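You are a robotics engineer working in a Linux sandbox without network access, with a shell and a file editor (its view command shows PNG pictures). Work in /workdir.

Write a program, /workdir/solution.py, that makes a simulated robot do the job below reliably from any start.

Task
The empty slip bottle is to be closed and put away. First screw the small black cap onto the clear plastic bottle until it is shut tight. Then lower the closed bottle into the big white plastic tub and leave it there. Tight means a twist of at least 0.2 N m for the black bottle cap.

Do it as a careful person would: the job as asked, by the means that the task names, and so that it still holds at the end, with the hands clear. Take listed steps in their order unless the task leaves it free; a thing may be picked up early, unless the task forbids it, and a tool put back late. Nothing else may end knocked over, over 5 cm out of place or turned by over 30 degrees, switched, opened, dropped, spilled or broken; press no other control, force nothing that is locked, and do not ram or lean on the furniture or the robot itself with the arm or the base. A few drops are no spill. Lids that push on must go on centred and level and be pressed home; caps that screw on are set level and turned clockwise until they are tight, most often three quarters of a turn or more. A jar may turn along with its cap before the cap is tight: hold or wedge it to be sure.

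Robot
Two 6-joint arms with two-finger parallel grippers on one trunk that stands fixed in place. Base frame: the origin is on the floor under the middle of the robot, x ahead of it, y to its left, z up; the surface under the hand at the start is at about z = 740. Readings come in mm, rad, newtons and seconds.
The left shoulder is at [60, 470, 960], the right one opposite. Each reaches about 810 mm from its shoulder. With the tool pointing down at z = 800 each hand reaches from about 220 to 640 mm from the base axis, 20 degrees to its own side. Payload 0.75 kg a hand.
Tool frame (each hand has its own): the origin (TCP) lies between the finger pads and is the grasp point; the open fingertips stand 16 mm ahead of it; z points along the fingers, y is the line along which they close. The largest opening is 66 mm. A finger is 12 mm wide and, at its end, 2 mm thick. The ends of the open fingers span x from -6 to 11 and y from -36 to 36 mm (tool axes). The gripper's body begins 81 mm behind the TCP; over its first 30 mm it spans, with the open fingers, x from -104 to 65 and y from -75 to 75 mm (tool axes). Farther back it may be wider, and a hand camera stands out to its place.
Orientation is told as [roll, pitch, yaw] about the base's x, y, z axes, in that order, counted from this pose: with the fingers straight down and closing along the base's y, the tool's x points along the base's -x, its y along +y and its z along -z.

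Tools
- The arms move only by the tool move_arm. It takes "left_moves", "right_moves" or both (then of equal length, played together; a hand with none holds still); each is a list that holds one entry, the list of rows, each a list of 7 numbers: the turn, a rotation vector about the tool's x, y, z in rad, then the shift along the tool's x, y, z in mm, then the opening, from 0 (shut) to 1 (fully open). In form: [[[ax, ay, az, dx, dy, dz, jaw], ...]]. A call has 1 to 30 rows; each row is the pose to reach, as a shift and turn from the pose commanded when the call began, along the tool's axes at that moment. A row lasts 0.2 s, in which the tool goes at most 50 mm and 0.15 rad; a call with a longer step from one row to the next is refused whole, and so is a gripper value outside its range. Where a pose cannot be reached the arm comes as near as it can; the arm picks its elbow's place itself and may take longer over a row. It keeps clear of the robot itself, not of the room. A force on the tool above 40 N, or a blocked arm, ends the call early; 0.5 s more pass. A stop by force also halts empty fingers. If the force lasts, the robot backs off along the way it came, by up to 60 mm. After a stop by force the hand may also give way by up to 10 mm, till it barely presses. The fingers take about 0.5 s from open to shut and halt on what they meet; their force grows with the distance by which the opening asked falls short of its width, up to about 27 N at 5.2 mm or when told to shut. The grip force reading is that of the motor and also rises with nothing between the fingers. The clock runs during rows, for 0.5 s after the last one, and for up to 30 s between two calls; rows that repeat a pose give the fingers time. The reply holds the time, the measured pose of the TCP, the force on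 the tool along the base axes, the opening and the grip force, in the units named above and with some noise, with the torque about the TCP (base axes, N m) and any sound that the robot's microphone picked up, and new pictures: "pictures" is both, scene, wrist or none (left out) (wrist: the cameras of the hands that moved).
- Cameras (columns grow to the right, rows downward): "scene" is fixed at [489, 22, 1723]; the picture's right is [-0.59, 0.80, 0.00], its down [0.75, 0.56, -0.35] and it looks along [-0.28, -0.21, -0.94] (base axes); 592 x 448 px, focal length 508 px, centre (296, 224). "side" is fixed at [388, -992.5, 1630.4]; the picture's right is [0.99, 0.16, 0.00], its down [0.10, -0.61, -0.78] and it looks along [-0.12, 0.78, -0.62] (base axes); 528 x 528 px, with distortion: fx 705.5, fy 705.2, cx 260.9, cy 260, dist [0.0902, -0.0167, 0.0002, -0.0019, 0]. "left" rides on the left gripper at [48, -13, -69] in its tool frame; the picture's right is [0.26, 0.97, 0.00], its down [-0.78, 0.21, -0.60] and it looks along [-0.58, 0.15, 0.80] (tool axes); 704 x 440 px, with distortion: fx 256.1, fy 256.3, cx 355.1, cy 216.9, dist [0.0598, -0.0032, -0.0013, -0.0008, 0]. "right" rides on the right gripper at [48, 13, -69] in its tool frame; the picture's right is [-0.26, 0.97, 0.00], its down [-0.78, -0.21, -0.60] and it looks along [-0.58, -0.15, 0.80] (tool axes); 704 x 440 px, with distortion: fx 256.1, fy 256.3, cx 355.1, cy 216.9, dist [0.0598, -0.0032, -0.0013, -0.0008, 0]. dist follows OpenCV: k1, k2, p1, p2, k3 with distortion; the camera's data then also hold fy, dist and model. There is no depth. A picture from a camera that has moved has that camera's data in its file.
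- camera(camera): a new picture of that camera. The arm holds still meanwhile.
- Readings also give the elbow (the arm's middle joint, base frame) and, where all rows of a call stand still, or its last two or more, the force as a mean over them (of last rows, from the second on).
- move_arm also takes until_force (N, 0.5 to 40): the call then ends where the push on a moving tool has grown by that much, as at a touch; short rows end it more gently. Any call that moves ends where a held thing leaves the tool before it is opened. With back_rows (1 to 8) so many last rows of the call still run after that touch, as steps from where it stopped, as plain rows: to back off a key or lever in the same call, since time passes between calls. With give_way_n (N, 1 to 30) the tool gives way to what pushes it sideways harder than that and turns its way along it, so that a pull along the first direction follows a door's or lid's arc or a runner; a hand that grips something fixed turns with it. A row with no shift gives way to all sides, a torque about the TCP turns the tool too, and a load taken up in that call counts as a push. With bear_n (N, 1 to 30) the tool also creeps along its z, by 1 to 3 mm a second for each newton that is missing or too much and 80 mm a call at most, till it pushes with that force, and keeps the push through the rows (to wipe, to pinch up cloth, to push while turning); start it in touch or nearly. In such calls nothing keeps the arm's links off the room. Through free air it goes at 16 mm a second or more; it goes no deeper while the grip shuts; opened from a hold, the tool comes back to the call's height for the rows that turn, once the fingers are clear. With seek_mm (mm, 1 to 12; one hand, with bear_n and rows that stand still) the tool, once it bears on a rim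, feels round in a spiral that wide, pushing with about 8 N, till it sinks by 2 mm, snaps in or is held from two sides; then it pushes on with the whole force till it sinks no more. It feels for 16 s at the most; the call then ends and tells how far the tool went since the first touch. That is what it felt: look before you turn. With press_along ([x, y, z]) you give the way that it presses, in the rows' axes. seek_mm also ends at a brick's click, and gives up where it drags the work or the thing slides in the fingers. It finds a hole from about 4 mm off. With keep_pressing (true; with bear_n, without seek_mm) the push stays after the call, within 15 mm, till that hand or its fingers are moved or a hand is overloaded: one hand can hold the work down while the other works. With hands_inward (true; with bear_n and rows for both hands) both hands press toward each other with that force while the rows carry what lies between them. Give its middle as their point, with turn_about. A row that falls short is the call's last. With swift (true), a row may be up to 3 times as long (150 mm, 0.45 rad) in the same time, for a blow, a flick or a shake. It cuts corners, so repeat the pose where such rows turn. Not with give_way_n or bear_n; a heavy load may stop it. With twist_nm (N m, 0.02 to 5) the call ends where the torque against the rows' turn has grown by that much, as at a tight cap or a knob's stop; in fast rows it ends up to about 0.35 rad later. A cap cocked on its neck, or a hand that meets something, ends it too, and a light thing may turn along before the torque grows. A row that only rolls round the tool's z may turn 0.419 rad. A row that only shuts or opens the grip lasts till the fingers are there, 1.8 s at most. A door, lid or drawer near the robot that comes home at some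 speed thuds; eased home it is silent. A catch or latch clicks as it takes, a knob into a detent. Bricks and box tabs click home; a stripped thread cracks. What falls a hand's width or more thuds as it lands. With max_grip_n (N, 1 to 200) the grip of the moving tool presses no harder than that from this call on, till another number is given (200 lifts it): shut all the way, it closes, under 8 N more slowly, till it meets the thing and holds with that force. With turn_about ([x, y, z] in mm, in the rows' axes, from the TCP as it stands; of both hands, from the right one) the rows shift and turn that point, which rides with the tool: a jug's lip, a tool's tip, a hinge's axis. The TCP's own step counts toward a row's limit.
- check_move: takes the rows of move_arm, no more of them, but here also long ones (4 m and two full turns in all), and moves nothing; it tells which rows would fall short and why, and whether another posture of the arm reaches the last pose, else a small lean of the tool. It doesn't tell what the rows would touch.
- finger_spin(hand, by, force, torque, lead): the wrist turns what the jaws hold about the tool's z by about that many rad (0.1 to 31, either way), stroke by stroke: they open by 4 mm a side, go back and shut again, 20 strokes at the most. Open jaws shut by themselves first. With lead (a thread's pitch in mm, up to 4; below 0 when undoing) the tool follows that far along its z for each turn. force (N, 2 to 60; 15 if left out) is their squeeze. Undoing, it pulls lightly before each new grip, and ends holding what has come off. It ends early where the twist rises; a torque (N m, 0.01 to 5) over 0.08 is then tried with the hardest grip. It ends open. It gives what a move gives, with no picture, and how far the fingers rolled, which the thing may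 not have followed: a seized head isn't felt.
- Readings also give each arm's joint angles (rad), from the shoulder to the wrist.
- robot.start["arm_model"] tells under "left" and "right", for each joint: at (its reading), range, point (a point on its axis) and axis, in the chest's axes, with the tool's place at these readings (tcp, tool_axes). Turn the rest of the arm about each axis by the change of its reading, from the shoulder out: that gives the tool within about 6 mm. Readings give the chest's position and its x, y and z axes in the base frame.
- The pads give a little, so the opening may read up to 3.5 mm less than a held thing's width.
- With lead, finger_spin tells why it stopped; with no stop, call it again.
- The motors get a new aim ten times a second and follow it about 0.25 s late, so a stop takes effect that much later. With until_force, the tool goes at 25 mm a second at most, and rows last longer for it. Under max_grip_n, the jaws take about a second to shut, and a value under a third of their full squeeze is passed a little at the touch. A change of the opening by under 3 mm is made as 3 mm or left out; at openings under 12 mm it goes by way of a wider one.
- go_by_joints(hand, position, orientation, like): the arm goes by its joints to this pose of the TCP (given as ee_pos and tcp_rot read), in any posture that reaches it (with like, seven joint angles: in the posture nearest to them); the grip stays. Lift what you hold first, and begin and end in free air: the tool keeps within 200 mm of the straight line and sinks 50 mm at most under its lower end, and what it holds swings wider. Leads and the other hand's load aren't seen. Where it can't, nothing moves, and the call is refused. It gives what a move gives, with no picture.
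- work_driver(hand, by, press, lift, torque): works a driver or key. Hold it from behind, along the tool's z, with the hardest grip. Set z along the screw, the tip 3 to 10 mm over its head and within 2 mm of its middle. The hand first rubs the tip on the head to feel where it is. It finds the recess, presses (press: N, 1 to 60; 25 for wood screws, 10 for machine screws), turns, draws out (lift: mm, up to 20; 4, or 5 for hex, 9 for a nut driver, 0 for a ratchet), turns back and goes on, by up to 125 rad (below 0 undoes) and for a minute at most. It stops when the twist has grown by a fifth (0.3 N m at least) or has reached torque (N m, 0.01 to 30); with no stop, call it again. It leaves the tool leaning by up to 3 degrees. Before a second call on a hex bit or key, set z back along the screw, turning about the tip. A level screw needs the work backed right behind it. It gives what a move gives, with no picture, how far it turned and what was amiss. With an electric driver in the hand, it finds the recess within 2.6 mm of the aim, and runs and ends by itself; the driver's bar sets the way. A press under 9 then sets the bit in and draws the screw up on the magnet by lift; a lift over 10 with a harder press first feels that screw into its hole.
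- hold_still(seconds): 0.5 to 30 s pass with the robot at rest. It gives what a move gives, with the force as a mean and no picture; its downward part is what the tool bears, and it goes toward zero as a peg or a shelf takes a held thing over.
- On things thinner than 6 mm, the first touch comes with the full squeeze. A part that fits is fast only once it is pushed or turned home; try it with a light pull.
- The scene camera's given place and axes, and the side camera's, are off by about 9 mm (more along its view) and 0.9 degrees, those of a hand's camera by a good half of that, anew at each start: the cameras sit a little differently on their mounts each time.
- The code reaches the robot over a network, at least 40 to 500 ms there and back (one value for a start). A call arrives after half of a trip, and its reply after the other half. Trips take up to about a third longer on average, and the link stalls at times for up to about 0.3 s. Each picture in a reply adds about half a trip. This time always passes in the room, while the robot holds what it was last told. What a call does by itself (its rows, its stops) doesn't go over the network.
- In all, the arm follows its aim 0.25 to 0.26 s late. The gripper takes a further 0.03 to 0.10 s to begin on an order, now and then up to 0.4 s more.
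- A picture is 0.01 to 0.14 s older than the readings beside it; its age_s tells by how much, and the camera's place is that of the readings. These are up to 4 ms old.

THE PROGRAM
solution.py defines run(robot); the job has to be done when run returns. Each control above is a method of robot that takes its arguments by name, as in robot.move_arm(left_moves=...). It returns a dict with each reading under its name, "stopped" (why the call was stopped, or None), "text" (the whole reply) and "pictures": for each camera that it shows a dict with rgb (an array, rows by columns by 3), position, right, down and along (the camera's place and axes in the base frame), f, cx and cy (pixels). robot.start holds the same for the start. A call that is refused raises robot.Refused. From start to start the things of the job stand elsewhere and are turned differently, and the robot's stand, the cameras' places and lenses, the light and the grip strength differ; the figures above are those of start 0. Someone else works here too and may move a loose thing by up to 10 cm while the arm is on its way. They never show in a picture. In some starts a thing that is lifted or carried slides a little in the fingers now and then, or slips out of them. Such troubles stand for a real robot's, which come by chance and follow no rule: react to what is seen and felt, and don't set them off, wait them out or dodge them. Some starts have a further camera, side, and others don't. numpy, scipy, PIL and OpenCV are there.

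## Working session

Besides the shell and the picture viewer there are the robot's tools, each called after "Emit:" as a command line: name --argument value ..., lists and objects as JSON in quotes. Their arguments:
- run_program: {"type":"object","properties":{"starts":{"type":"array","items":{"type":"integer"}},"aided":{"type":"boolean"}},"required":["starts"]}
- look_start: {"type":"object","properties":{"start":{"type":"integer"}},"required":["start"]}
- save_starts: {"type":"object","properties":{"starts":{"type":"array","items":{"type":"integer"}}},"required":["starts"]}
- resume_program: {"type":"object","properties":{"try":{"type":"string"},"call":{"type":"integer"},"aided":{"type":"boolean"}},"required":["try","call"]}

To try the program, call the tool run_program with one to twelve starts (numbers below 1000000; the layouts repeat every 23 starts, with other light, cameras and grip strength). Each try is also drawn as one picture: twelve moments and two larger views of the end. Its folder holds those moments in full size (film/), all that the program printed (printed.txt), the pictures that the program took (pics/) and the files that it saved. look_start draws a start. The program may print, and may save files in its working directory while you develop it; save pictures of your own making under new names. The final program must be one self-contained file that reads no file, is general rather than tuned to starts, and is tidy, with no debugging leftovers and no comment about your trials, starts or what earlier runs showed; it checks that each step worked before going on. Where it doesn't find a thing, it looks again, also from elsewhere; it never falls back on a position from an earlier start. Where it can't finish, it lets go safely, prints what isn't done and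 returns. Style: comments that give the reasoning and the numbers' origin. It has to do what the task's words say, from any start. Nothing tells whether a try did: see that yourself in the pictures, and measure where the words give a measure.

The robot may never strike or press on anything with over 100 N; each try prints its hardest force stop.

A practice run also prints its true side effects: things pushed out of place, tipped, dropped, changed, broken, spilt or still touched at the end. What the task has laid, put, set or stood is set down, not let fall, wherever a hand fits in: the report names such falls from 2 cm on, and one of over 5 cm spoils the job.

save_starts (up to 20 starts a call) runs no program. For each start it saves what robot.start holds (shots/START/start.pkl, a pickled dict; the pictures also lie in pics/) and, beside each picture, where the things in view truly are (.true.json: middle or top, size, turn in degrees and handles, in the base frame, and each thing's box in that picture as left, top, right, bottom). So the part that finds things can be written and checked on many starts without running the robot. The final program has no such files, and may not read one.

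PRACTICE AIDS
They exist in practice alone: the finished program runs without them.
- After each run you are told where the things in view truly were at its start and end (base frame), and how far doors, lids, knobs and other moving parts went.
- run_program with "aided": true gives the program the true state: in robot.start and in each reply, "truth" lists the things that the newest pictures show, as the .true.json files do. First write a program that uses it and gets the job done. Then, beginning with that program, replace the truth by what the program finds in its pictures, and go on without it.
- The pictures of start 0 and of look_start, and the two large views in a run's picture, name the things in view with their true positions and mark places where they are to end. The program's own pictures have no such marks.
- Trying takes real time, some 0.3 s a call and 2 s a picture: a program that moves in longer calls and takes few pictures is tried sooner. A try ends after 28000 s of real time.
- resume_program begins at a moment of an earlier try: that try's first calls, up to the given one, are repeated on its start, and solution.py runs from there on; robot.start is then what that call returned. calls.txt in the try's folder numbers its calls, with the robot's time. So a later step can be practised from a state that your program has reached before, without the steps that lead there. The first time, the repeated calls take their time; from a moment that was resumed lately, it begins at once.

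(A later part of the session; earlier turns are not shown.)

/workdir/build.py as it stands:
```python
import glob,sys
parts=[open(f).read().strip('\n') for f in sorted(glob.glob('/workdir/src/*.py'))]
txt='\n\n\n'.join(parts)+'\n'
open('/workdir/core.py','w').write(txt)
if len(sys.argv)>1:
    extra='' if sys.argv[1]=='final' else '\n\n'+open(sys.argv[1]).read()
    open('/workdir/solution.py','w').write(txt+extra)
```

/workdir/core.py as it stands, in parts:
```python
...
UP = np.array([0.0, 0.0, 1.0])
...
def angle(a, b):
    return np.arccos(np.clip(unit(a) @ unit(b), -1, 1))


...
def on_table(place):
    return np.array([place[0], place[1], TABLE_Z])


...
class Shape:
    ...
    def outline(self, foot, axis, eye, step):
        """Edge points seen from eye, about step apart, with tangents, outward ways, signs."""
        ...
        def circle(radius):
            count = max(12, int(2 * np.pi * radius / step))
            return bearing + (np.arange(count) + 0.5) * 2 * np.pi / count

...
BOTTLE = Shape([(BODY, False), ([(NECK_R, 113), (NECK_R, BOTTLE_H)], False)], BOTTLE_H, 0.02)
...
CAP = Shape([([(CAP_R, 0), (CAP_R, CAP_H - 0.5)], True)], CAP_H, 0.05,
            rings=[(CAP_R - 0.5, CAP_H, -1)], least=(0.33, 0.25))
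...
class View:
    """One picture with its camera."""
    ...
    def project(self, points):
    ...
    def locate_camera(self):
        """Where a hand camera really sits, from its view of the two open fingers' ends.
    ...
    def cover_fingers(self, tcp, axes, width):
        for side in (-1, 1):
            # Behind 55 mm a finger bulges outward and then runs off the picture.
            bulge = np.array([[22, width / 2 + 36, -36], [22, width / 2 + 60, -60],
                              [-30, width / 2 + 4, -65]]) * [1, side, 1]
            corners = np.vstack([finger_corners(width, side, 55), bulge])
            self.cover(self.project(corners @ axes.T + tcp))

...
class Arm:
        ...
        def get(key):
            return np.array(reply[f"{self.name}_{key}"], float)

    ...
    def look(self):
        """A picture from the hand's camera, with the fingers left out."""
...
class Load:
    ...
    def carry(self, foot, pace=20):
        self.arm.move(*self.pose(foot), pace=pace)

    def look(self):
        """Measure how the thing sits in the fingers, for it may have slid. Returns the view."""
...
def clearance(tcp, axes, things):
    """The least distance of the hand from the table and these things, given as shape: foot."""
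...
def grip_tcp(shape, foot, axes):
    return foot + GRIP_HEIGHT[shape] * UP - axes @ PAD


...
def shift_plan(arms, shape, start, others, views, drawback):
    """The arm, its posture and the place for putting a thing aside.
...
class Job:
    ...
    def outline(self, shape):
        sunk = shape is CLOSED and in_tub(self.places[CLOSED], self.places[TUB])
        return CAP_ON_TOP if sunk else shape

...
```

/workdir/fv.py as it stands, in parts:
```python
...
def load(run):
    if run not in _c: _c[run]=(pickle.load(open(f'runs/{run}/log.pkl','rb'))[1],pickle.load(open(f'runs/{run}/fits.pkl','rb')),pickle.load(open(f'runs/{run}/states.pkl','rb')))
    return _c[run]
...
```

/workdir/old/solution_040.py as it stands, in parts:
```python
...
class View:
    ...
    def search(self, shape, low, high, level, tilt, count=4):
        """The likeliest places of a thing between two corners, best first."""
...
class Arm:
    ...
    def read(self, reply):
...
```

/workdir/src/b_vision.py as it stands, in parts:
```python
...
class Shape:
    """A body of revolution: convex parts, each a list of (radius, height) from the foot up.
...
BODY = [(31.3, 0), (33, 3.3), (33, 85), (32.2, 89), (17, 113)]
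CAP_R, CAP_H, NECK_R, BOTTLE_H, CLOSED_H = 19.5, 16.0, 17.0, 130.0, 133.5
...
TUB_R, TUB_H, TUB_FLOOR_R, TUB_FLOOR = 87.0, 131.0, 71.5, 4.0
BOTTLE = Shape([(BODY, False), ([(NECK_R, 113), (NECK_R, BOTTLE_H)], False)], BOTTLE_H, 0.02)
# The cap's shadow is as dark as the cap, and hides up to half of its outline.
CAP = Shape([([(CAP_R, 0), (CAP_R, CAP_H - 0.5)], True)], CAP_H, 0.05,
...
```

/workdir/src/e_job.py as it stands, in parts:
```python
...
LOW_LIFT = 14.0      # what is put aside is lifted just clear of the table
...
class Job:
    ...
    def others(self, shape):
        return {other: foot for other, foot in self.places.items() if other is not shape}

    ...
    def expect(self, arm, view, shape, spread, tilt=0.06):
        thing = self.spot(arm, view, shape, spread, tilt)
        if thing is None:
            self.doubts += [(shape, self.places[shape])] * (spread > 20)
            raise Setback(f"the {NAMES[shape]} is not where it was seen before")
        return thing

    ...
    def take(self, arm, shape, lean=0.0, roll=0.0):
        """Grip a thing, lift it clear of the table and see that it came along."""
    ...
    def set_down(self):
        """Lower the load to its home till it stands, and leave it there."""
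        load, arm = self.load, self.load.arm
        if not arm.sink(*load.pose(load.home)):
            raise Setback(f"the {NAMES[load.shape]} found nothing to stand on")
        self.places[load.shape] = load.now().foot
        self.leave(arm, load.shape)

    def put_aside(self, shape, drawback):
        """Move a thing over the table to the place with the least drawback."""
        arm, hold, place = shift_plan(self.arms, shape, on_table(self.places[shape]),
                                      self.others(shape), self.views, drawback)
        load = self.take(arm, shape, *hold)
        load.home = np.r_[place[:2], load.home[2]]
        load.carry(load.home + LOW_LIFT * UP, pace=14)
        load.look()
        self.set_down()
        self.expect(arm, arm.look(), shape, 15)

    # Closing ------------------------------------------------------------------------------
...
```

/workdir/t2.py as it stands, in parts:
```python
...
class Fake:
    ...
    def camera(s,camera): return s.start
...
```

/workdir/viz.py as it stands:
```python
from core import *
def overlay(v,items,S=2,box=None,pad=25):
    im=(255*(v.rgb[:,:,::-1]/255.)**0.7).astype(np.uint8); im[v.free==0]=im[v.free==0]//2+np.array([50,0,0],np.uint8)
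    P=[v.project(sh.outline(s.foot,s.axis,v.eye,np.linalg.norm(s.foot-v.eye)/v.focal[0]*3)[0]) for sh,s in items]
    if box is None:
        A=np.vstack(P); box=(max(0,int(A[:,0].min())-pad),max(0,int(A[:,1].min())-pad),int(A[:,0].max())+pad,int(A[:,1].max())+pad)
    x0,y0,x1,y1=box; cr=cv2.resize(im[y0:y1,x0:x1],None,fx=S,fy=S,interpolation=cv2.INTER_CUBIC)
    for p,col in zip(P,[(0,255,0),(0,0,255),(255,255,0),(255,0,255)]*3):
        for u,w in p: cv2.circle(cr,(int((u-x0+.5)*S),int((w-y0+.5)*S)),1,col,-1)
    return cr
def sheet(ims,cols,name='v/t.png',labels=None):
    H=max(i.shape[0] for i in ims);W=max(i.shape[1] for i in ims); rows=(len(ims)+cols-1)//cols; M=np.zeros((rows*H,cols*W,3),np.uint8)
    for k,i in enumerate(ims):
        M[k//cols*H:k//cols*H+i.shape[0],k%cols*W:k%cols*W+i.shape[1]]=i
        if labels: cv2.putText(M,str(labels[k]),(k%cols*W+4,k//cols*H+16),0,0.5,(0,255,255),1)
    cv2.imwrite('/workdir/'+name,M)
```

View /workdir/v/t.png

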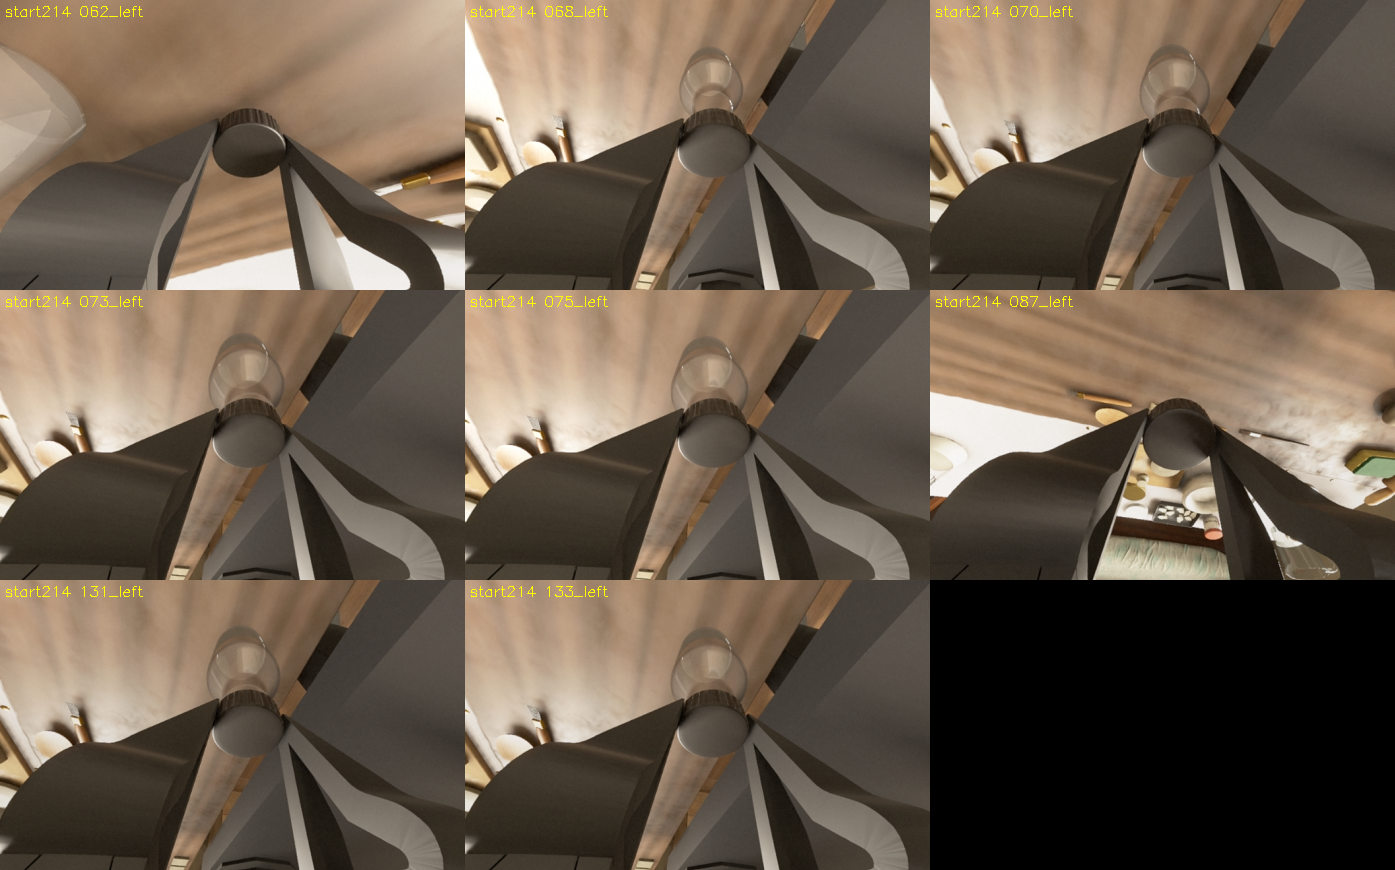

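```bash
cd /workdir; cat > solution.py <<'E'
def run(robot):
    s = robot.start
    print({k: s[k] for k in ("clock", "left_ee_pos", "left_tcp_rot", "left_ft_force", "left_gripper_width", "left_grip_force", "stopped") if k in s})
    r = robot.camera(camera="left")
    for t in r.get("truth", []):
        if t["name"] in ("slip bottle", "black bottle cap"):
            print(t["name"], t["centre"], t["yaw"], t["tilt"])
E
```

```text
(no output)
```

Emit:
resume_program --try "041_start214" --call 60 --aided true

```text
start 214: the program ran to its end; ended at 126 s after 1 calls; force stops 0; side effects: slip bottle/cap is still touched; slip bottle/cap does not stay where it was left; picture: runs/042_start214/film.png
truly, at the start (base frame, mm): slip bottle middle [350.0, -14.0, 804.0], turned 127.0 degrees; reclaim tub middle [522.0, -326.0, 805.0], turned -73.0 degrees; black bottle cap middle [360.0, 90.0, 747.0], turned -90.0 degrees; wire scoring tool middle [473.0, 209.0, 746.0], turned -86.0 degrees
truly, at the end (base frame, mm): slip bottle middle [268.0, -7.0, 804.0], turned 136.0 degrees; reclaim tub middle [522.0, -326.0, 805.0], turned -73.0 degrees; black bottle cap middle [269.0, -8.0, 883.0], turned 55.0 degrees; wire scoring tool middle [473.0, 209.0, 746.0], turned -86.0 degrees; wooden spoon middle [512.0, 350.0, 747.0], turned -89.0 degrees
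{'clock': 125.5, 'left_ee_pos': [266.6, -11.7, 893.7], 'left_tcp_rot': [0.002, 0.031, 1.635], 'left_ft_force': [2.1, -4.6, 5.7], 'left_gripper_width': 38.7, 'left_grip_force': 28.5, 'stopped': None}
slip bottle [268.0, -7.0, 804.0] 136.0 0
black bottle cap [269.0, -8.0, 883.0] 55.0 2
```

Emit:
resume_program --try "041_start214" --call 61 --aided true

```text
start 214: the program ran to its end; ended at 128 s after 1 calls; force stops 0; side effects: slip bottle/cap is still touched; picture: runs/043_start214/film.png
truly, at the start (base frame, mm): slip bottle middle [350.0, -14.0, 804.0], turned 127.0 degrees; reclaim tub middle [522.0, -326.0, 805.0], turned -73.0 degrees; black bottle cap middle [360.0, 90.0, 747.0], turned -90.0 degrees; wire scoring tool middle [473.0, 209.0, 746.0], turned -86.0 degrees
truly, at the end (base frame, mm): slip bottle middle [268.0, -8.0, 804.0], turned 136.0 degrees; reclaim tub middle [522.0, -326.0, 805.0], turned -73.0 degrees; black bottle cap middle [270.0, -11.0, 875.0], turned 56.0 degrees; wire scoring tool middle [473.0, 209.0, 746.0], turned -86.0 degrees; wooden spoon middle [512.0, 350.0, 747.0], turned -89.0 degrees
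{'clock': 128.0, 'left_ee_pos': [267.2, -14.8, 885.9], 'left_tcp_rot': [-0.009, 0.042, 1.63], 'left_ft_force': [5.6, -12.9, 17.5], 'left_gripper_width': 38.9, 'left_grip_force': 28.2, 'stopped': None}
slip bottle [268.0, -8.0, 804.0] 136.0 0
black bottle cap [270.0, -11.0, 875.0] 55.0 7
```

Emit:
resume_program --try "041_start214" --call 62 --aided true

```text
start 214: the program ran to its end; ended at 130 s after 1 calls; force stops 0; side effects: slip bottle/cap is still touched; picture: runs/044_start214/film.png
truly, at the start (base frame, mm): slip bottle middle [350.0, -14.0, 804.0], turned 127.0 degrees; reclaim tub middle [522.0, -326.0, 805.0], turned -73.0 degrees; black bottle cap middle [360.0, 90.0, 747.0], turned -90.0 degrees; wire scoring tool middle [473.0, 209.0, 746.0], turned -86.0 degrees
truly, at the end (base frame, mm): slip bottle middle [269.0, -9.0, 805.0], turned 136.0 degrees; reclaim tub middle [522.0, -326.0, 805.0], turned -73.0 degrees; black bottle cap middle [269.0, -10.0, 870.0], turned 55.0 degrees; wire scoring tool middle [473.0, 209.0, 746.0], turned -86.0 degrees; wooden spoon middle [512.0, 350.0, 747.0], turned -89.0 degrees
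{'clock': 129.8, 'left_ee_pos': [267.0, -14.6, 885.8], 'left_tcp_rot': [-0.009, 0.042, 1.63], 'left_ft_force': [-4.2, 8.6, 11.9], 'left_gripper_width': 38.9, 'left_grip_force': 28.2, 'stopped': None}
slip bottle [268.0, -8.0, 804.0] 136.0 0
black bottle cap [270.0, -11.0, 875.0] 56.0 7
```

```bash
cd /workdir; cp old/solution_040.py solution.py; cat > t227.py <<'E'
import glob,re,numpy as np
np.set_printoptions(precision=0,suppress=True)
num=r'-?\d+\.?\d*'
A=[];B=[];A0=[];B0=[]
for f in sorted(glob.glob('runs/*/printed.txt')):
    L=open(f).read().split('\n'); sv=None
    for i,l in enumerate(L):
        m=re.search(r"survey \{'BOT': \[(%s), (%s)\].*'CAP': \[(%s), (%s)\]\}.*'bottle', \[(%s), (%s)\].*'cap', \[(%s), (%s)\]"%((num,)*8),l)
        if m: sv=np.array(m.groups(),float).reshape(4,2); fresh=True
        if "put_aside ['BOT']" in l and sv is not None and fresh:
            fresh=False; spots=[]; st=0; a=b=None
            for k in L[i+1:i+60]:
                if 'Setback' in k or '!!' in k: break
                if 'grip' in k and '->' in k: st+=1
                m=re.search(r'(\w) spot BOT \[ *(%s) +(%s).* bot \[(%s), (%s)'%((num,)*4),k)
                if m:
                    v=np.array(m.groups()[1:],float).reshape(2,2); h=m.group(1)
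                    if st==0: a=v
                    if st==2: b=v; break
            if a is None or b is None or np.linalg.norm(a[1]-sv[2])>3: continue
            capE=sv[3]-sv[1]; ab0=b[1]-b[0]; rel0=ab0-(a[1]-a[0])+(sv[2]-sv[0])
            A.append(ab0-capE);B.append(rel0-capE);A0.append(ab0);B0.append(rel0)
            print(f[5:-12],h,'abs',ab0-capE,'rel',rel0-capE,'corr',a[0]-sv[0])
for n,X in (('abs vs cap',A),('rel vs cap',B),('abs',A0),('rel',B0)):
    r=np.linalg.norm(X,axis=1); print(n,len(r),'rms %.1f max %.0f'%(np.sqrt((r**2).mean()),r.max()))
E
python3 t227.py
```

```text
012_start3 r abs [-13.  12.] rel [-14.   1.] corr [ -1. -11.]
014_start0 l abs [  7. -18.] rel [1. 2.] corr [-6. 20.]
014_start1 l abs [-14.  -4.] rel [-8. -5.] corr [ 5. -1.]
014_start10 l abs [-12.   2.] rel [-2.  4.] corr [9. 2.]
014_start12 r abs [9. 0.] rel [-2. -3.] corr [-11.  -3.]
014_start13 l abs [16.  7.] rel [-2.  0.] corr [-18.  -7.]
014_start5 r abs [ -2. -11.] rel [-3. -2.] corr [-2.  9.]
014_start6 r abs [-3.  6.] rel [1. 1.] corr [ 3. -5.]
014_start7 r abs [ 2. -4.] rel [-1. -0.] corr [-3.  4.]
014_start8 r abs [-13. -15.] rel [-12.  -4.] corr [ 1. 11.]
014_start9 l abs [-4. -0.] rel [-4.  1.] corr [-1.  1.]
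015_start10 l abs [-4.  4.] rel [-1.  5.] corr [4. 1.]
015_start14 l abs [-10.   3.] rel [3. 7.] corr [13.  4.]
015_start15 r abs [-2. -6.] rel [-0. -3.] corr [1. 3.]
015_start16 r abs [-11.   0.] rel [-3. -5.] corr [ 8. -5.]
015_start17 r abs [10.  9.] rel [-1.  7.] corr [-11.  -2.]
015_start19 l abs [ 3. -4.] rel [  6. -10.] corr [ 3. -6.]
015_start24 l abs [-10.  -3.] rel [-3.  3.] corr [6. 6.]
017_start26 r abs [-16.   8.] rel [-9.  5.] corr [ 7. -2.]
017_start28 r abs [  5. -16.] rel [-8. -2.] corr [-12.  14.]
017_start30 r abs [ 7. -8.] rel [ 2. -0.] corr [-5.  8.]
017_start31 r abs [-3. -7.] rel [ 0. -1.] corr [3. 6.]
017_start32 l abs [-3.  5.] rel [4. 5.] corr [7. 0.]
017_start35 r abs [ 3. -4.] rel [-10.  -5.] corr [-13.  -1.]
018_start26 r abs [-16.   7.] rel [-9.  5.] corr [ 7. -3.]
022_start105 l abs [15.  8.] rel [4. 3.] corr [-11.  -5.]
022_start106 l abs [-2. -4.] rel [1. 0.] corr [3. 4.]
022_start107 r abs [ -2. -18.] rel [-3. -3.] corr [-1. 15.]
024_start115 l abs [-9. -7.] rel [  2. -10.] corr [10. -3.]
024_start116 l abs [-16.  -1.] rel [-8.  1.] corr [8. 2.]
024_start118 r abs [-13.  10.] rel [-15.   2.] corr [-2. -8.]
024_start120 r abs [14. -5.] rel [2. 0.] corr [-13.   5.]
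024_start121 r abs [-7. -3.] rel [-4. -2.] corr [3. 1.]
024_start122 r abs [-3. -2.] rel [-2.  1.] corr [2. 4.]
024_start123 r abs [-10.  -9.] rel [1. 0.] corr [11. 10.]
024_start124 l abs [ 8. -8.] rel [-0. -3.] corr [-8.  6.]
025_start142 l abs [-5.  1.] rel [ 3. -7.] corr [ 8. -8.]
027_start142 l abs [-4.  0.] rel [ 4. -7.] corr [ 8. -7.]
031_start125 l abs [-5.  8.] rel [1. 5.] corr [ 6. -3.]
031_start201 r abs [5. 7.] rel [8. 4.] corr [ 3. -3.]
032_start201 r abs [-3. 12.] rel [4. 3.] corr [ 8. -9.]
039_start107 r abs [ -1. -16.] rel [-3. -1.] corr [-2. 15.]
039_start12 r abs [ 4. -4.] rel [-4. -2.] corr [-8.  2.]
abs vs cap 43 rms 12.1 max 20
rel vs cap 43 rms 7.0 max 15
abs 43 rms 6.1 max 14
rel 43 rms 9.6 max 21
```

```bash
cd /workdir; cat > t228.py <<'E'
import json,sys,glob
from PIL import Image
from core import *
from viz import sheet
np.set_printoptions(precision=1,suppress=True)
def V(run,n):
    f=glob.glob(f'runs/{run}/pics/{n:03d}_*.json')[0]; p=json.load(open(f)); p['rgb']=np.array(Image.open(f[:-4]+'png').convert('RGB')); return View(p),f.split('/')[-1]
ims=[];L=[]
cam=np.array([[0.26,0.97,0.0],[-0.78,0.21,-0.60],[-0.58,0.15,0.80]]).T; u,_,vt=np.linalg.svd(cam); cam=u@vt
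for run,n,place in (('040_start213',36,(278,33)),('040_start213',39,(283,31)),('040_start213',51,(283,31)),('040_start213',54,(283,31))):
    v,name=V(run,n); axes=v.axes@cam.T; tcp=v.eye-axes@[48,-13,-69]
    e,a=v.eye,v.axes; v.eye,v.axes=np.array([48.,-13,-69]),cam; lens=v.locate_camera(); v.eye,v.axes=tcp+axes@lens[0],axes@lens[1]
    v.cover_fingers(tcp,axes,66)
    place=np.array(place,float); im=(255*(v.rgb[...,::-1]/255.)**.7).astype(np.uint8).copy()
    c=v.search(CAP,(310,95),(400,185),739,0.02)[0]
    print(name,'tcp',tcp,'cap',c.foot,round(c.score,2))
    for k,f in enumerate(v.search(BOTTLE,place-45,place+45,739,0.06 if n in(36,51) else 0.02)):
        print('   ',f.foot,np.degrees(angle(f.axis,UP)).round(1),round(f.score,2),round(f.share,2),'room %.0f'%clearance(grip_tcp(CAP,c.foot,axes),axes,{BOTTLE:f.foot}))
        if k<2:
            for q in v.project(BOTTLE.outline(f.foot,f.axis,v.eye,3)[0]): cv2.circle(im,tuple(np.rint(q).astype(int)),1,[(0,0,255),(255,0,0)][k],-1)
    ims.append(im); L.append(name)
sheet(ims,2,labels=L)
E
OMP_NUM_THREADS=1 python3 t228.py
```

```text
036_left.json tcp [356.  144.6 927.6] cap [351.1 141.1 742.1] 0.59
    [284.4  31.8 739.1] 1.7 0.96 0.36 room 25
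    [307.2  68.2 755.2] 2.0 0.31 0.64 room -5
    [309.3  19.1 751.1] 2.5 0.37 0.39 room 23
    [309.3  18.9 749.7] 2.8 0.37 0.39 room 23
039_left.json tcp [355.4 143.7 848. ] cap [355.5 143.  740.3] 0.75
    [314.9  16.4 736.4] 2.8 0.37 0.4 room 25
    [290.   61.7 749. ] 2.4 0.38 0.39 room -2
    [315.9  -3.5 741.2] 0.4 0.25 0.47 room 34
    [311.9  68.3 741.7] 0.6 0.19 0.59 room -3
051_left.json tcp [357.8 144.6 927.1] cap [351.6 140.8 742.5] 0.52
    [284.4  31.6 738.8] 2.7 0.82 0.59 room 30
    [284.2  31.4 738.1] 2.9 0.82 0.59 room 30
    [282.6  -0.2 742.7] 0.8 0.36 0.48 room 41
    [309.8  65.  749.5] 2.3 0.26 0.72 room 5
054_left.json tcp [357.9 143.5 849.3] cap [355.2 143.  741.2] 0.68
    [288.4  29.7 737.4] 2.2 0.83 0.45 room 29
    [289.3  35.6 744.4] 1.9 0.77 0.44 room 27
    [285.9  -0.5 742.5] 1.2 0.45 0.46 room 41
    [292.6  69.4 749.4] 2.3 0.34 0.43 room 3
```

View /workdir/v/t.png

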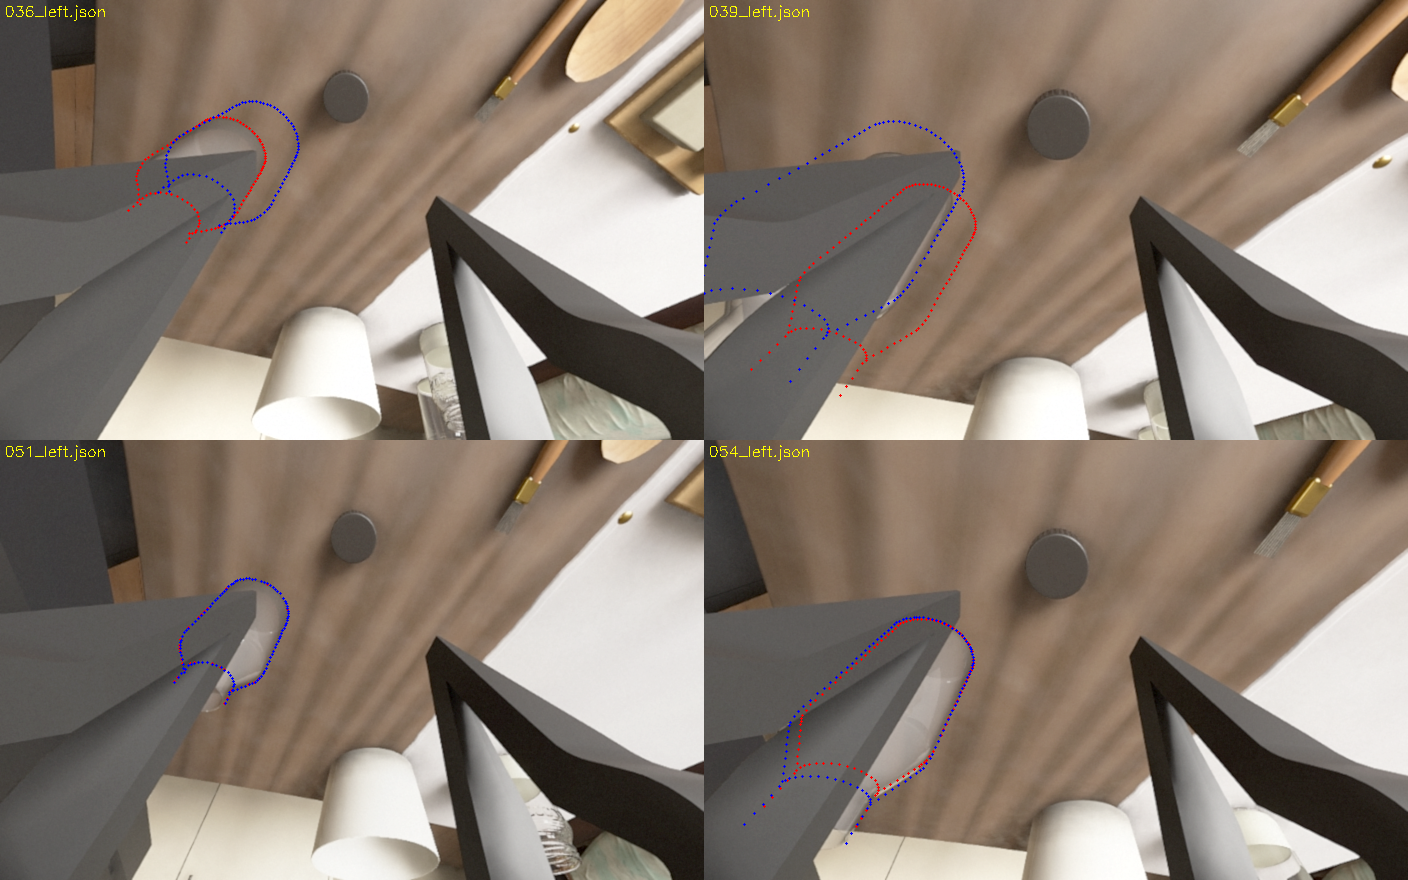

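```bash
cd /workdir; cat > t229.py <<'E'
import glob,re,numpy as np
np.set_printoptions(precision=2,suppress=True)
num=r'-?\d+\.?\d*'
R=[];allb=[]
pat=r'\[(\d+)\] \w spot %s \[ *(%s) +(%s).* s(%s)/(%s) .* bot \[(%s), (%s).* cap \[(%s), (%s)'
for f in sorted(glob.glob('runs/*/printed.txt')):
    if int(f[5:8])<17: continue
    L=open(f).read().split('\n')
    for l,k in zip(L,L[1:]):
        a=re.search(pat%(('BOT',)+(num,)*8),l); b=re.search(pat%(('CAP',)+(num,)*8),k)
        if a and b and a.group(1)==b.group(1):
            a=np.array(a.groups(),float); b=np.array(b.groups(),float)
            err=np.linalg.norm((a[1:3]-b[1:3])-(a[5:7]-a[7:9])); R.append((a[3],a[4],err,f[5:-12],a[0]))
        elif a: a=np.array(a.groups(),float); allb.append((a[3],a[4]))
R.sort()
for r in R[:22]: print('%.2f %.2f err %.0f %s %d'%r)
print(len(R),'large errors:',[('%.2f %.2f err %.0f %s %d'%r) for r in R if r[2]>12])
allb=np.array(sorted(allb)); print(len(allb),allb[:12].T)
E
python3 t229.py
```

```text
0.56 0.34 err 7 017_start27 12
0.58 0.32 err 18 039_start12 42
0.60 0.29 err 25 017_start27 14
0.63 0.43 err 12 017_start25 13
0.65 0.26 err 7 039_start12 46
0.65 0.32 err 8 026_start165 12
0.65 0.49 err 5 017_start29 35
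0.67 0.64 err 6 017_start27 10
0.68 0.38 err 11 022_start105 28
0.68 0.43 err 4 032_start201 135
0.68 0.74 err 12 024_start125 26
0.69 0.34 err 4 024_start119 11
0.69 0.34 err 8 025_start165 12
0.69 0.70 err 2 022_start107 28
0.70 0.27 err 5 025_start119 44
0.70 0.38 err 2 024_start116 27
0.70 0.49 err 3 017_start20 13
0.71 0.29 err 27 039_start12 40
0.71 0.31 err 1 017_start20 15
0.71 0.59 err 3 032_start201 133
0.71 0.61 err 5 027_start119 10
0.71 0.61 err 5 038_start205 11
102 large errors: ['0.58 0.32 err 18 039_start12 42', '0.60 0.29 err 25 017_start27 14', '0.63 0.43 err 12 017_start25 13', '0.68 0.74 err 12 024_start125 26', '0.71 0.29 err 27 039_start12 40', '0.80 0.71 err 12 024_start118 27', '0.92 0.27 err 14 024_start118 29']
396 [[0.61 0.66 0.67 0.67 0.67 0.69 0.7  0.7  0.71 0.72 0.73 0.73]
 [0.7  0.71 0.68 0.68 0.69 0.68 0.67 0.71 0.67 1.   1.   1.  ]]
```

```bash
cd /workdir; python3 - <<'E'
p='src/e_job.py'; s=open(p).read()
old='''        arm, hold, place = shift_plan(self.arms, shape, on_table(self.places[shape]),
                                      self.others(shape), self.views, drawback)
        load = self.take(arm, shape, *hold)
        load.home = np.r_[place[:2], load.home[2]]
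        load.carry(load.home + LOW_LIFT * UP, pace=14)
        load.look()
        self.set_down()
        self.expect(arm, arm.look(), shape, 15)
'''
new='''        start = on_table(self.places[shape])
        arm, hold, place = shift_plan(self.arms, shape, start, self.others(shape), self.views,
                                      drawback)
        load = self.take(arm, shape, *hold)
        # To this hand all things lie up to 15 mm off the plan; going along with that keeps
        # the gaps between them as planned.
        load.home = np.r_[(place + np.clip(load.home - start, -15, 15))[:2], load.home[2]]
        load.carry(load.home + LOW_LIFT * UP, pace=14)
        load.look()
        self.set_down()
        self.expect(arm, arm.look(), shape, 15)
        self.places[shape] = place
'''
assert old in s; open(p,'w').write(s.replace(old,new))
p='src/b_vision.py'; s=open(p).read()
old='''BOTTLE = Shape([(BODY, False), ([(NECK_R, 113), (NECK_R, BOTTLE_H)], False)], BOTTLE_H, 0.02)
'''
new='''# With over two thirds of it behind a finger, the bottle's outline fits at wrong places too.
BOTTLE = Shape([(BODY, False), ([(NECK_R, 113), (NECK_R, BOTTLE_H)], False)], BOTTLE_H, 0.02,
               least=(0.5, 0.33))
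'''
assert old in s; open(p,'w').write(s.replace(old,new))
E
python3 build.py wrap.py; python3 -c "import ast;ast.parse(open('solution.py').read())"
```

```text
(no output)
```

Emit:
run_program --starts '[224,223,213]' --aided true

```text
start 224: the program ran to its end; ended at 435 s after 186 calls; force stops 0; side effects: none; picture: runs/045_start224/film.png
truly, at the start (base frame, mm): slip bottle middle [425.0, -44.0, 804.0], turned 15.0 degrees; reclaim tub middle [486.0, -288.0, 805.0], turned 98.0 degrees; black bottle cap middle [310.0, 90.0, 747.0], turned -90.0 degrees; wire scoring tool middle [423.0, 209.0, 746.0], turned -86.0 degrees
truly, at the end (base frame, mm): slip bottle middle [485.0, -289.0, 809.0], turned -45.0 degrees; reclaim tub middle [486.0, -288.0, 805.0], turned 98.0 degrees; black bottle cap middle [485.0, -289.0, 869.0], turned 82.0 degrees; slip brush middle [418.0, 420.0, 746.0], turned -93.0 degrees; wooden spoon middle [462.0, 350.0, 747.0], turned -89.0 degrees; wire scoring tool middle [423.0, 209.0, 746.0], turned -86.0 degrees; black engobe brush middle [418.0, 650.0, 746.0], turned -88.0 degrees

start 223: the program ran to its end; ended at 350 s after 174 calls; force stops 0; side effects: none; picture: runs/045_start223/film.png
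truly, at the start (base frame, mm): slip bottle middle [352.0, -24.0, 804.0], turned -86.0 degrees; reclaim tub middle [524.0, -160.0, 805.0], turned 172.0 degrees; black bottle cap middle [360.0, 140.0, 747.0], turned -90.0 degrees; wire scoring tool middle [473.0, 259.0, 746.0], turned -86.0 degrees
truly, at the end (base frame, mm): slip bottle middle [521.0, -159.0, 809.0], turned 35.0 degrees; reclaim tub middle [523.0, -160.0, 805.0], turned 172.0 degrees; slip brush middle [468.0, 470.0, 746.0], turned -93.0 degrees; wire scoring tool middle [473.0, 259.0, 746.0], turned -86.0 degrees; wooden spoon middle [512.0, 400.0, 747.0], turned -89.0 degrees; black bottle cap middle [521.0, -159.0, 869.0], turned 169.0 degrees

start 213: the program ran to its end; ended at 242 s after 129 calls; force stops 0; side effects: none; picture: runs/045_start213/film.png
truly, at the start (base frame, mm): slip bottle middle [354.0, -43.0, 804.0], turned 115.0 degrees; reclaim tub middle [530.0, -218.0, 805.0], turned 73.0 degrees; black bottle cap middle [360.0, 140.0, 747.0], turned -90.0 degrees; wire scoring tool middle [473.0, 259.0, 746.0], turned -86.0 degrees
truly, at the end (base frame, mm): slip bottle middle [532.0, -216.0, 809.0], turned 31.0 degrees; reclaim tub middle [531.0, -218.0, 805.0], turned 73.0 degrees; slip brush middle [468.0, 470.0, 746.0], turned -93.0 degrees; black bottle cap middle [532.0, -216.0, 869.0], turned -8.0 degrees; wooden spoon middle [512.0, 400.0, 747.0], turned -89.0 degrees; wire scoring tool middle [473.0, 259.0, 746.0], turned -86.0 degrees
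```

```bash
cd /workdir; python3 pool.py 045; for s in 224 213; do echo "== $s"; grep 'survey\|put_aside\|Setback\|set_cap\|tight\|END' runs/045_start$s/printed.txt | cut -c1-220; done; echo; grep 'survey\|put_aside\|Setback\|END' runs/045_start223/printed.txt | cut -c1-200; sed -n '/ tighten/,/The cap is tight/p' runs/045_start223/printed.txt | grep -v spot | cut -c1-170
```

```text
045_start213 total 353.0 idle 0.031 grip 28 plateau n 6 T 0.282 Fz 26.4 ratio 0.0124 first stroke 314.0 Fmax 31
045_start223 total 349.0 idle 0.072 grip 23 plateau n 16 T 0.230 Fz 24.9 ratio 0.0110 first stroke 305.0 Fmax 32
045_start224 total 353.0 idle 0.099 grip 32 plateau n 4 T 0.320 Fz 27.8 ratio 0.0132 first stroke 323.0 Fmax 34
== 224
[6] survey {'BOT': [427.0, -40.0], 'TUB': [486.0, -278.0], 'CAP': [316.0, 105.0]} [('bottle', [425.0, -44.0]), ('tub', [486.0, -288.0]), ('cap', [310.0, 90.0])]
[6] t=8.9 put_aside ['BOT'] {}
[26] t=70.3 set_cap [] {}
Setback: something stands too near the cap
[38] survey {'BOT': [265.0, -1.0], 'TUB': [487.0, -274.0], 'CAP': [311.0, 107.0]} [('bottle', [261.0, -17.0]), ('tub', [486.0, -288.0]), ('cap', [310.0, 90.0])]
[38] t=96.5 set_cap [] {}
Setback: something stands too near the cap
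[54] survey {'BOT': [269.0, -1.0], 'TUB': [486.0, -277.0], 'CAP': [315.0, 113.0]} [('bottle', [261.0, -17.0]), ('tub', [486.0, -288.0]), ('cap', [310.0, 90.0])]
[54] t=141.8 set_cap [] {}
Setback: something stands too near the cap
[69] survey {'BOT': [267.0, -4.0], 'TUB': [487.0, -278.0], 'CAP': [314.0, 106.0]} [('bottle', [261.0, -17.0]), ('tub', [486.0, -288.0]), ('cap', [310.0, 90.0])]
[69] t=189.4 set_cap [] {}
[126] t=312.9 tighten [] {}
The cap is tight: it has had a twist of 0.30 N m.
END cpu 100 sounds []
== 213
[6] survey {'BOT': [347.0, -37.0], 'TUB': [522.0, -212.0], 'CAP': [356.0, 145.0]} [('bottle', [354.0, -43.0]), ('tub', [530.0, -218.0]), ('cap', [360.0, 140.0])]
[6] t=7.0 put_aside ['BOT'] {}
[26] t=62.6 set_cap [] {}
[69] t=135.5 tighten [] {}
The cap is tight: it has had a twist of 0.28 N m.
END cpu 44 sounds []

[6] survey {'BOT': [349.0, -31.0], 'TUB': [527.0, -165.0], 'CAP': [350.0, 132.0]} [('bottle', [352.0, -24.0]), ('tub', [524.0, -160.0]), ('cap', [360.0, 140.0])]
[6] t=7.9 put_aside ['BOT'] {}
END cpu 50 sounds []
[80] t=169.6 tighten [] {}
[80] t=169.6 reach_for ['left', 'CLO'] {'roll': 2.8}
  [88] grip l 0 -> 38.9 23.4N
  [89] bear 24.57 F [ 1.2 -6.5 26.7] tcp [260.5  -9.  873.7]
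  [90] roll 2.60 T 0.06 F [  5.1 -12.9  25.7] tcp [260.7  -8.8 873.2] w38.9 rel 168 bot [259.0, -13.0, 804.0] y-96 t0 cap [259.0, -13.0, 865.0] t0
  [91] roll 2.40 T 0.10 F [ 0.6 -1.9 23. ] tcp [260.8  -8.7 873. ] w38.9 rel 156 bot [259.0, -13.0, 804.0] y-96 t0 cap [259.0, -13.0, 865.0] t0
  [92] roll 2.20 T 0.17 F [ 1.3 -1.5 23.1] tcp [260.8  -8.5 872.8] w38.9 rel 146 bot [259.0, -13.0, 804.0] y-97 t0 cap [259.0, -13.0, 865.0] t0
  [93] roll 2.01 T 0.25 F [-3.3  9.5 21.2] tcp [260.2  -8.  872.4] w38.9 rel 140 bot [259.0, -12.0, 804.0] y-101 t0 cap [259.0, -12.0, 865.0] t0
  [94] roll 1.80 T 0.16 F [ 4.4 -9.  22.3] tcp [259.9  -7.7 870.3] w38.8 rel 140 bot [258.0, -12.0, 804.0] y-107 t0 cap [258.0, -11.0, 865.0] t0
  [95] roll 1.61 T 0.27 F [-3.4  8.5 18.5] tcp [259.8  -6.8 868.7] w38.3 rel 140 bot [258.0, -11.0, 804.0] y-115 t0 cap [258.0, -11.0, 865.0] t0
  [96] roll 1.41 T 0.25 F [  4.  -10.7  22.8] tcp [259.9  -6.8 868. ] w38.2 rel 138 bot [258.0, -11.0, 804.0] y-124 t0 cap [258.0, -11.0, 865.0] t0
  [97] bear 0 F [ 1.2 -2.4 -0.4] tcp [259.5  -6.8 868.6]
  [98] bear 0 F [  6.1 -12.7   0.9] tcp [259.7  -7.  868.6]
  [99] grip l 66.0 -> 66.0 0.1N
[103] t=210.1 reach_for ['left', 'CLO'] {'roll': 2.8}
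  [114] grip l 0 -> 38.2 23.1N
  [115] bear 24.255000000000003 F [ 2.  -5.5 26.7] tcp [257.3  -6.6 873.6]
  [116] roll 2.62 T 0.28 F [ 0.2 -1.6 23.9] tcp [257.2  -6.4 873.5] w38.2 rel 137 bot [256.0, -11.0, 804.0] y-133 t0 cap [256.0, -11.0, 864.0] t0
  [117] roll 2.42 T 0.33 F [  5.5 -14.6  27. ] tcp [256.9  -6.4 873.2] w38.2 rel 135 bot [256.0, -11.0, 804.0] y-142 t0 cap [256.0, -11.0, 864.0] t0
  [118] roll 2.22 T 0.29 F [ 1.2 -2.2 26. ] tcp [257.   -6.2 873. ] w38.1 rel 135 bot [256.0, -10.0, 804.0] y-153 t0 cap [256.0, -10.0, 864.0] t0
  [119] roll 2.02 T 0.30 F [ 0.   0.7 22.2] tcp [257.2  -6.2 872.8] w38.1 rel 135 bot [256.0, -10.0, 804.0] y-164 t0 cap [256.0, -10.0, 864.0] t0
  [120] roll 1.82 T 0.32 F [ 1.3 -1.  22. ] tcp [257.2  -6.1 872.8] w38.1 rel 135 bot [255.0, -10.0, 804.0] y-175 t0 cap [256.0, -10.0, 864.0] t0
  [121] bear 26.255000000000003 F [-1.6  3.  26.1] tcp [257.2  -6.  872.7]
  [122] roll 1.61 T 0.28 F [-3.7  8.6 23.3] tcp [257.1  -5.7 872.6] w38.1 rel 135 bot [255.0, -10.0, 804.0] y173 t0 cap [255.0, -10.0, 864.0] t0
  [123] roll 1.42 T 0.33 F [-2.9  6.7 25.4] tcp [257.1  -5.5 872.5] w38.1 rel 135 bot [255.0, -9.0, 804.0] y162 t0 cap [255.0, -9.0, 864.0] t0
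  [124] roll 1.22 T 0.32 F [-1.3  2.6 23.9] tcp [257.2  -5.8 872.1] w38.1 rel 134 bot [255.0, -9.0, 804.0] y152 t0 cap [255.0, -9.0, 864.0] t0
  [125] roll 1.02 T 0.32 F [  5.5 -14.   28.3] tcp [257.1  -5.3 871.8] w38.2 rel 134 bot [255.0, -8.0, 804.0] y141 t0 cap [255.0, -9.0, 864.0] t0
  [126] roll 0.83 T 0.33 F [  4.7 -13.3  28.9] tcp [257.   -5.2 871.5] w38.1 rel 134 bot [255.0, -8.0, 804.0] y130 t0 cap [255.0, -8.0, 864.0] t0
  [127] bear 28.255000000000003 F [-2.5  2.5 26.5] tcp [256.8  -4.8 871.1]
  [128] roll 0.62 T 0.32 F [-0.3 -2.8 25.7] tcp [256.4  -4.3 870. ] w38.2 rel 134 bot [255.0, -7.0, 804.0] y120 t0 cap [255.0, -7.0, 864.0] t0
  [129] roll 0.42 T 0.27 F [-7.4 12.9 22.3] tcp [255.8  -3.4 869.5] w38.2 rel 134 bot [255.0, -6.0, 804.0] y109 t0 cap [255.0, -6.0, 864.0] t0
  [130] roll 0.22 T 0.34 F [-3.1  8.  25.1] tcp [256.2  -2.9 869.3] w38.2 rel 134 bot [255.0, -6.0, 804.0] y98 t0 cap [255.0, -6.0, 864.0] t0
  [131] roll 0.02 T 0.25 F [ 0.   0.9 27.2] tcp [256.4  -2.7 868.9] w38.2 rel 134 bot [255.0, -5.0, 804.0] y86 t0 cap [255.0, -6.0, 864.0] t0
  [132] roll -0.18 T 0.32 F [-1.2  2.4 25.2] tcp [256.6  -3.1 868.6] w38.3 rel 134 bot [255.0, -6.0, 804.0] y75 t0 cap [255.0, -6.0, 864.0] t0
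  [133] bear 30.255000000000003 F [-0.3  0.  26.9] tcp [256.2  -2.2 866.7]
  [134] bear 0 F [-3.7 10.5 -2.3] tcp [256.   -1.6 867.4]
  [135] bear 0 F [ 1.1 -0.4 -1. ] tcp [256.1  -1.8 867.6]
  [136] grip l 66.0 -> 66.0 0.1N
The cap is tight: it has had a twist of 0.25 N m.
```

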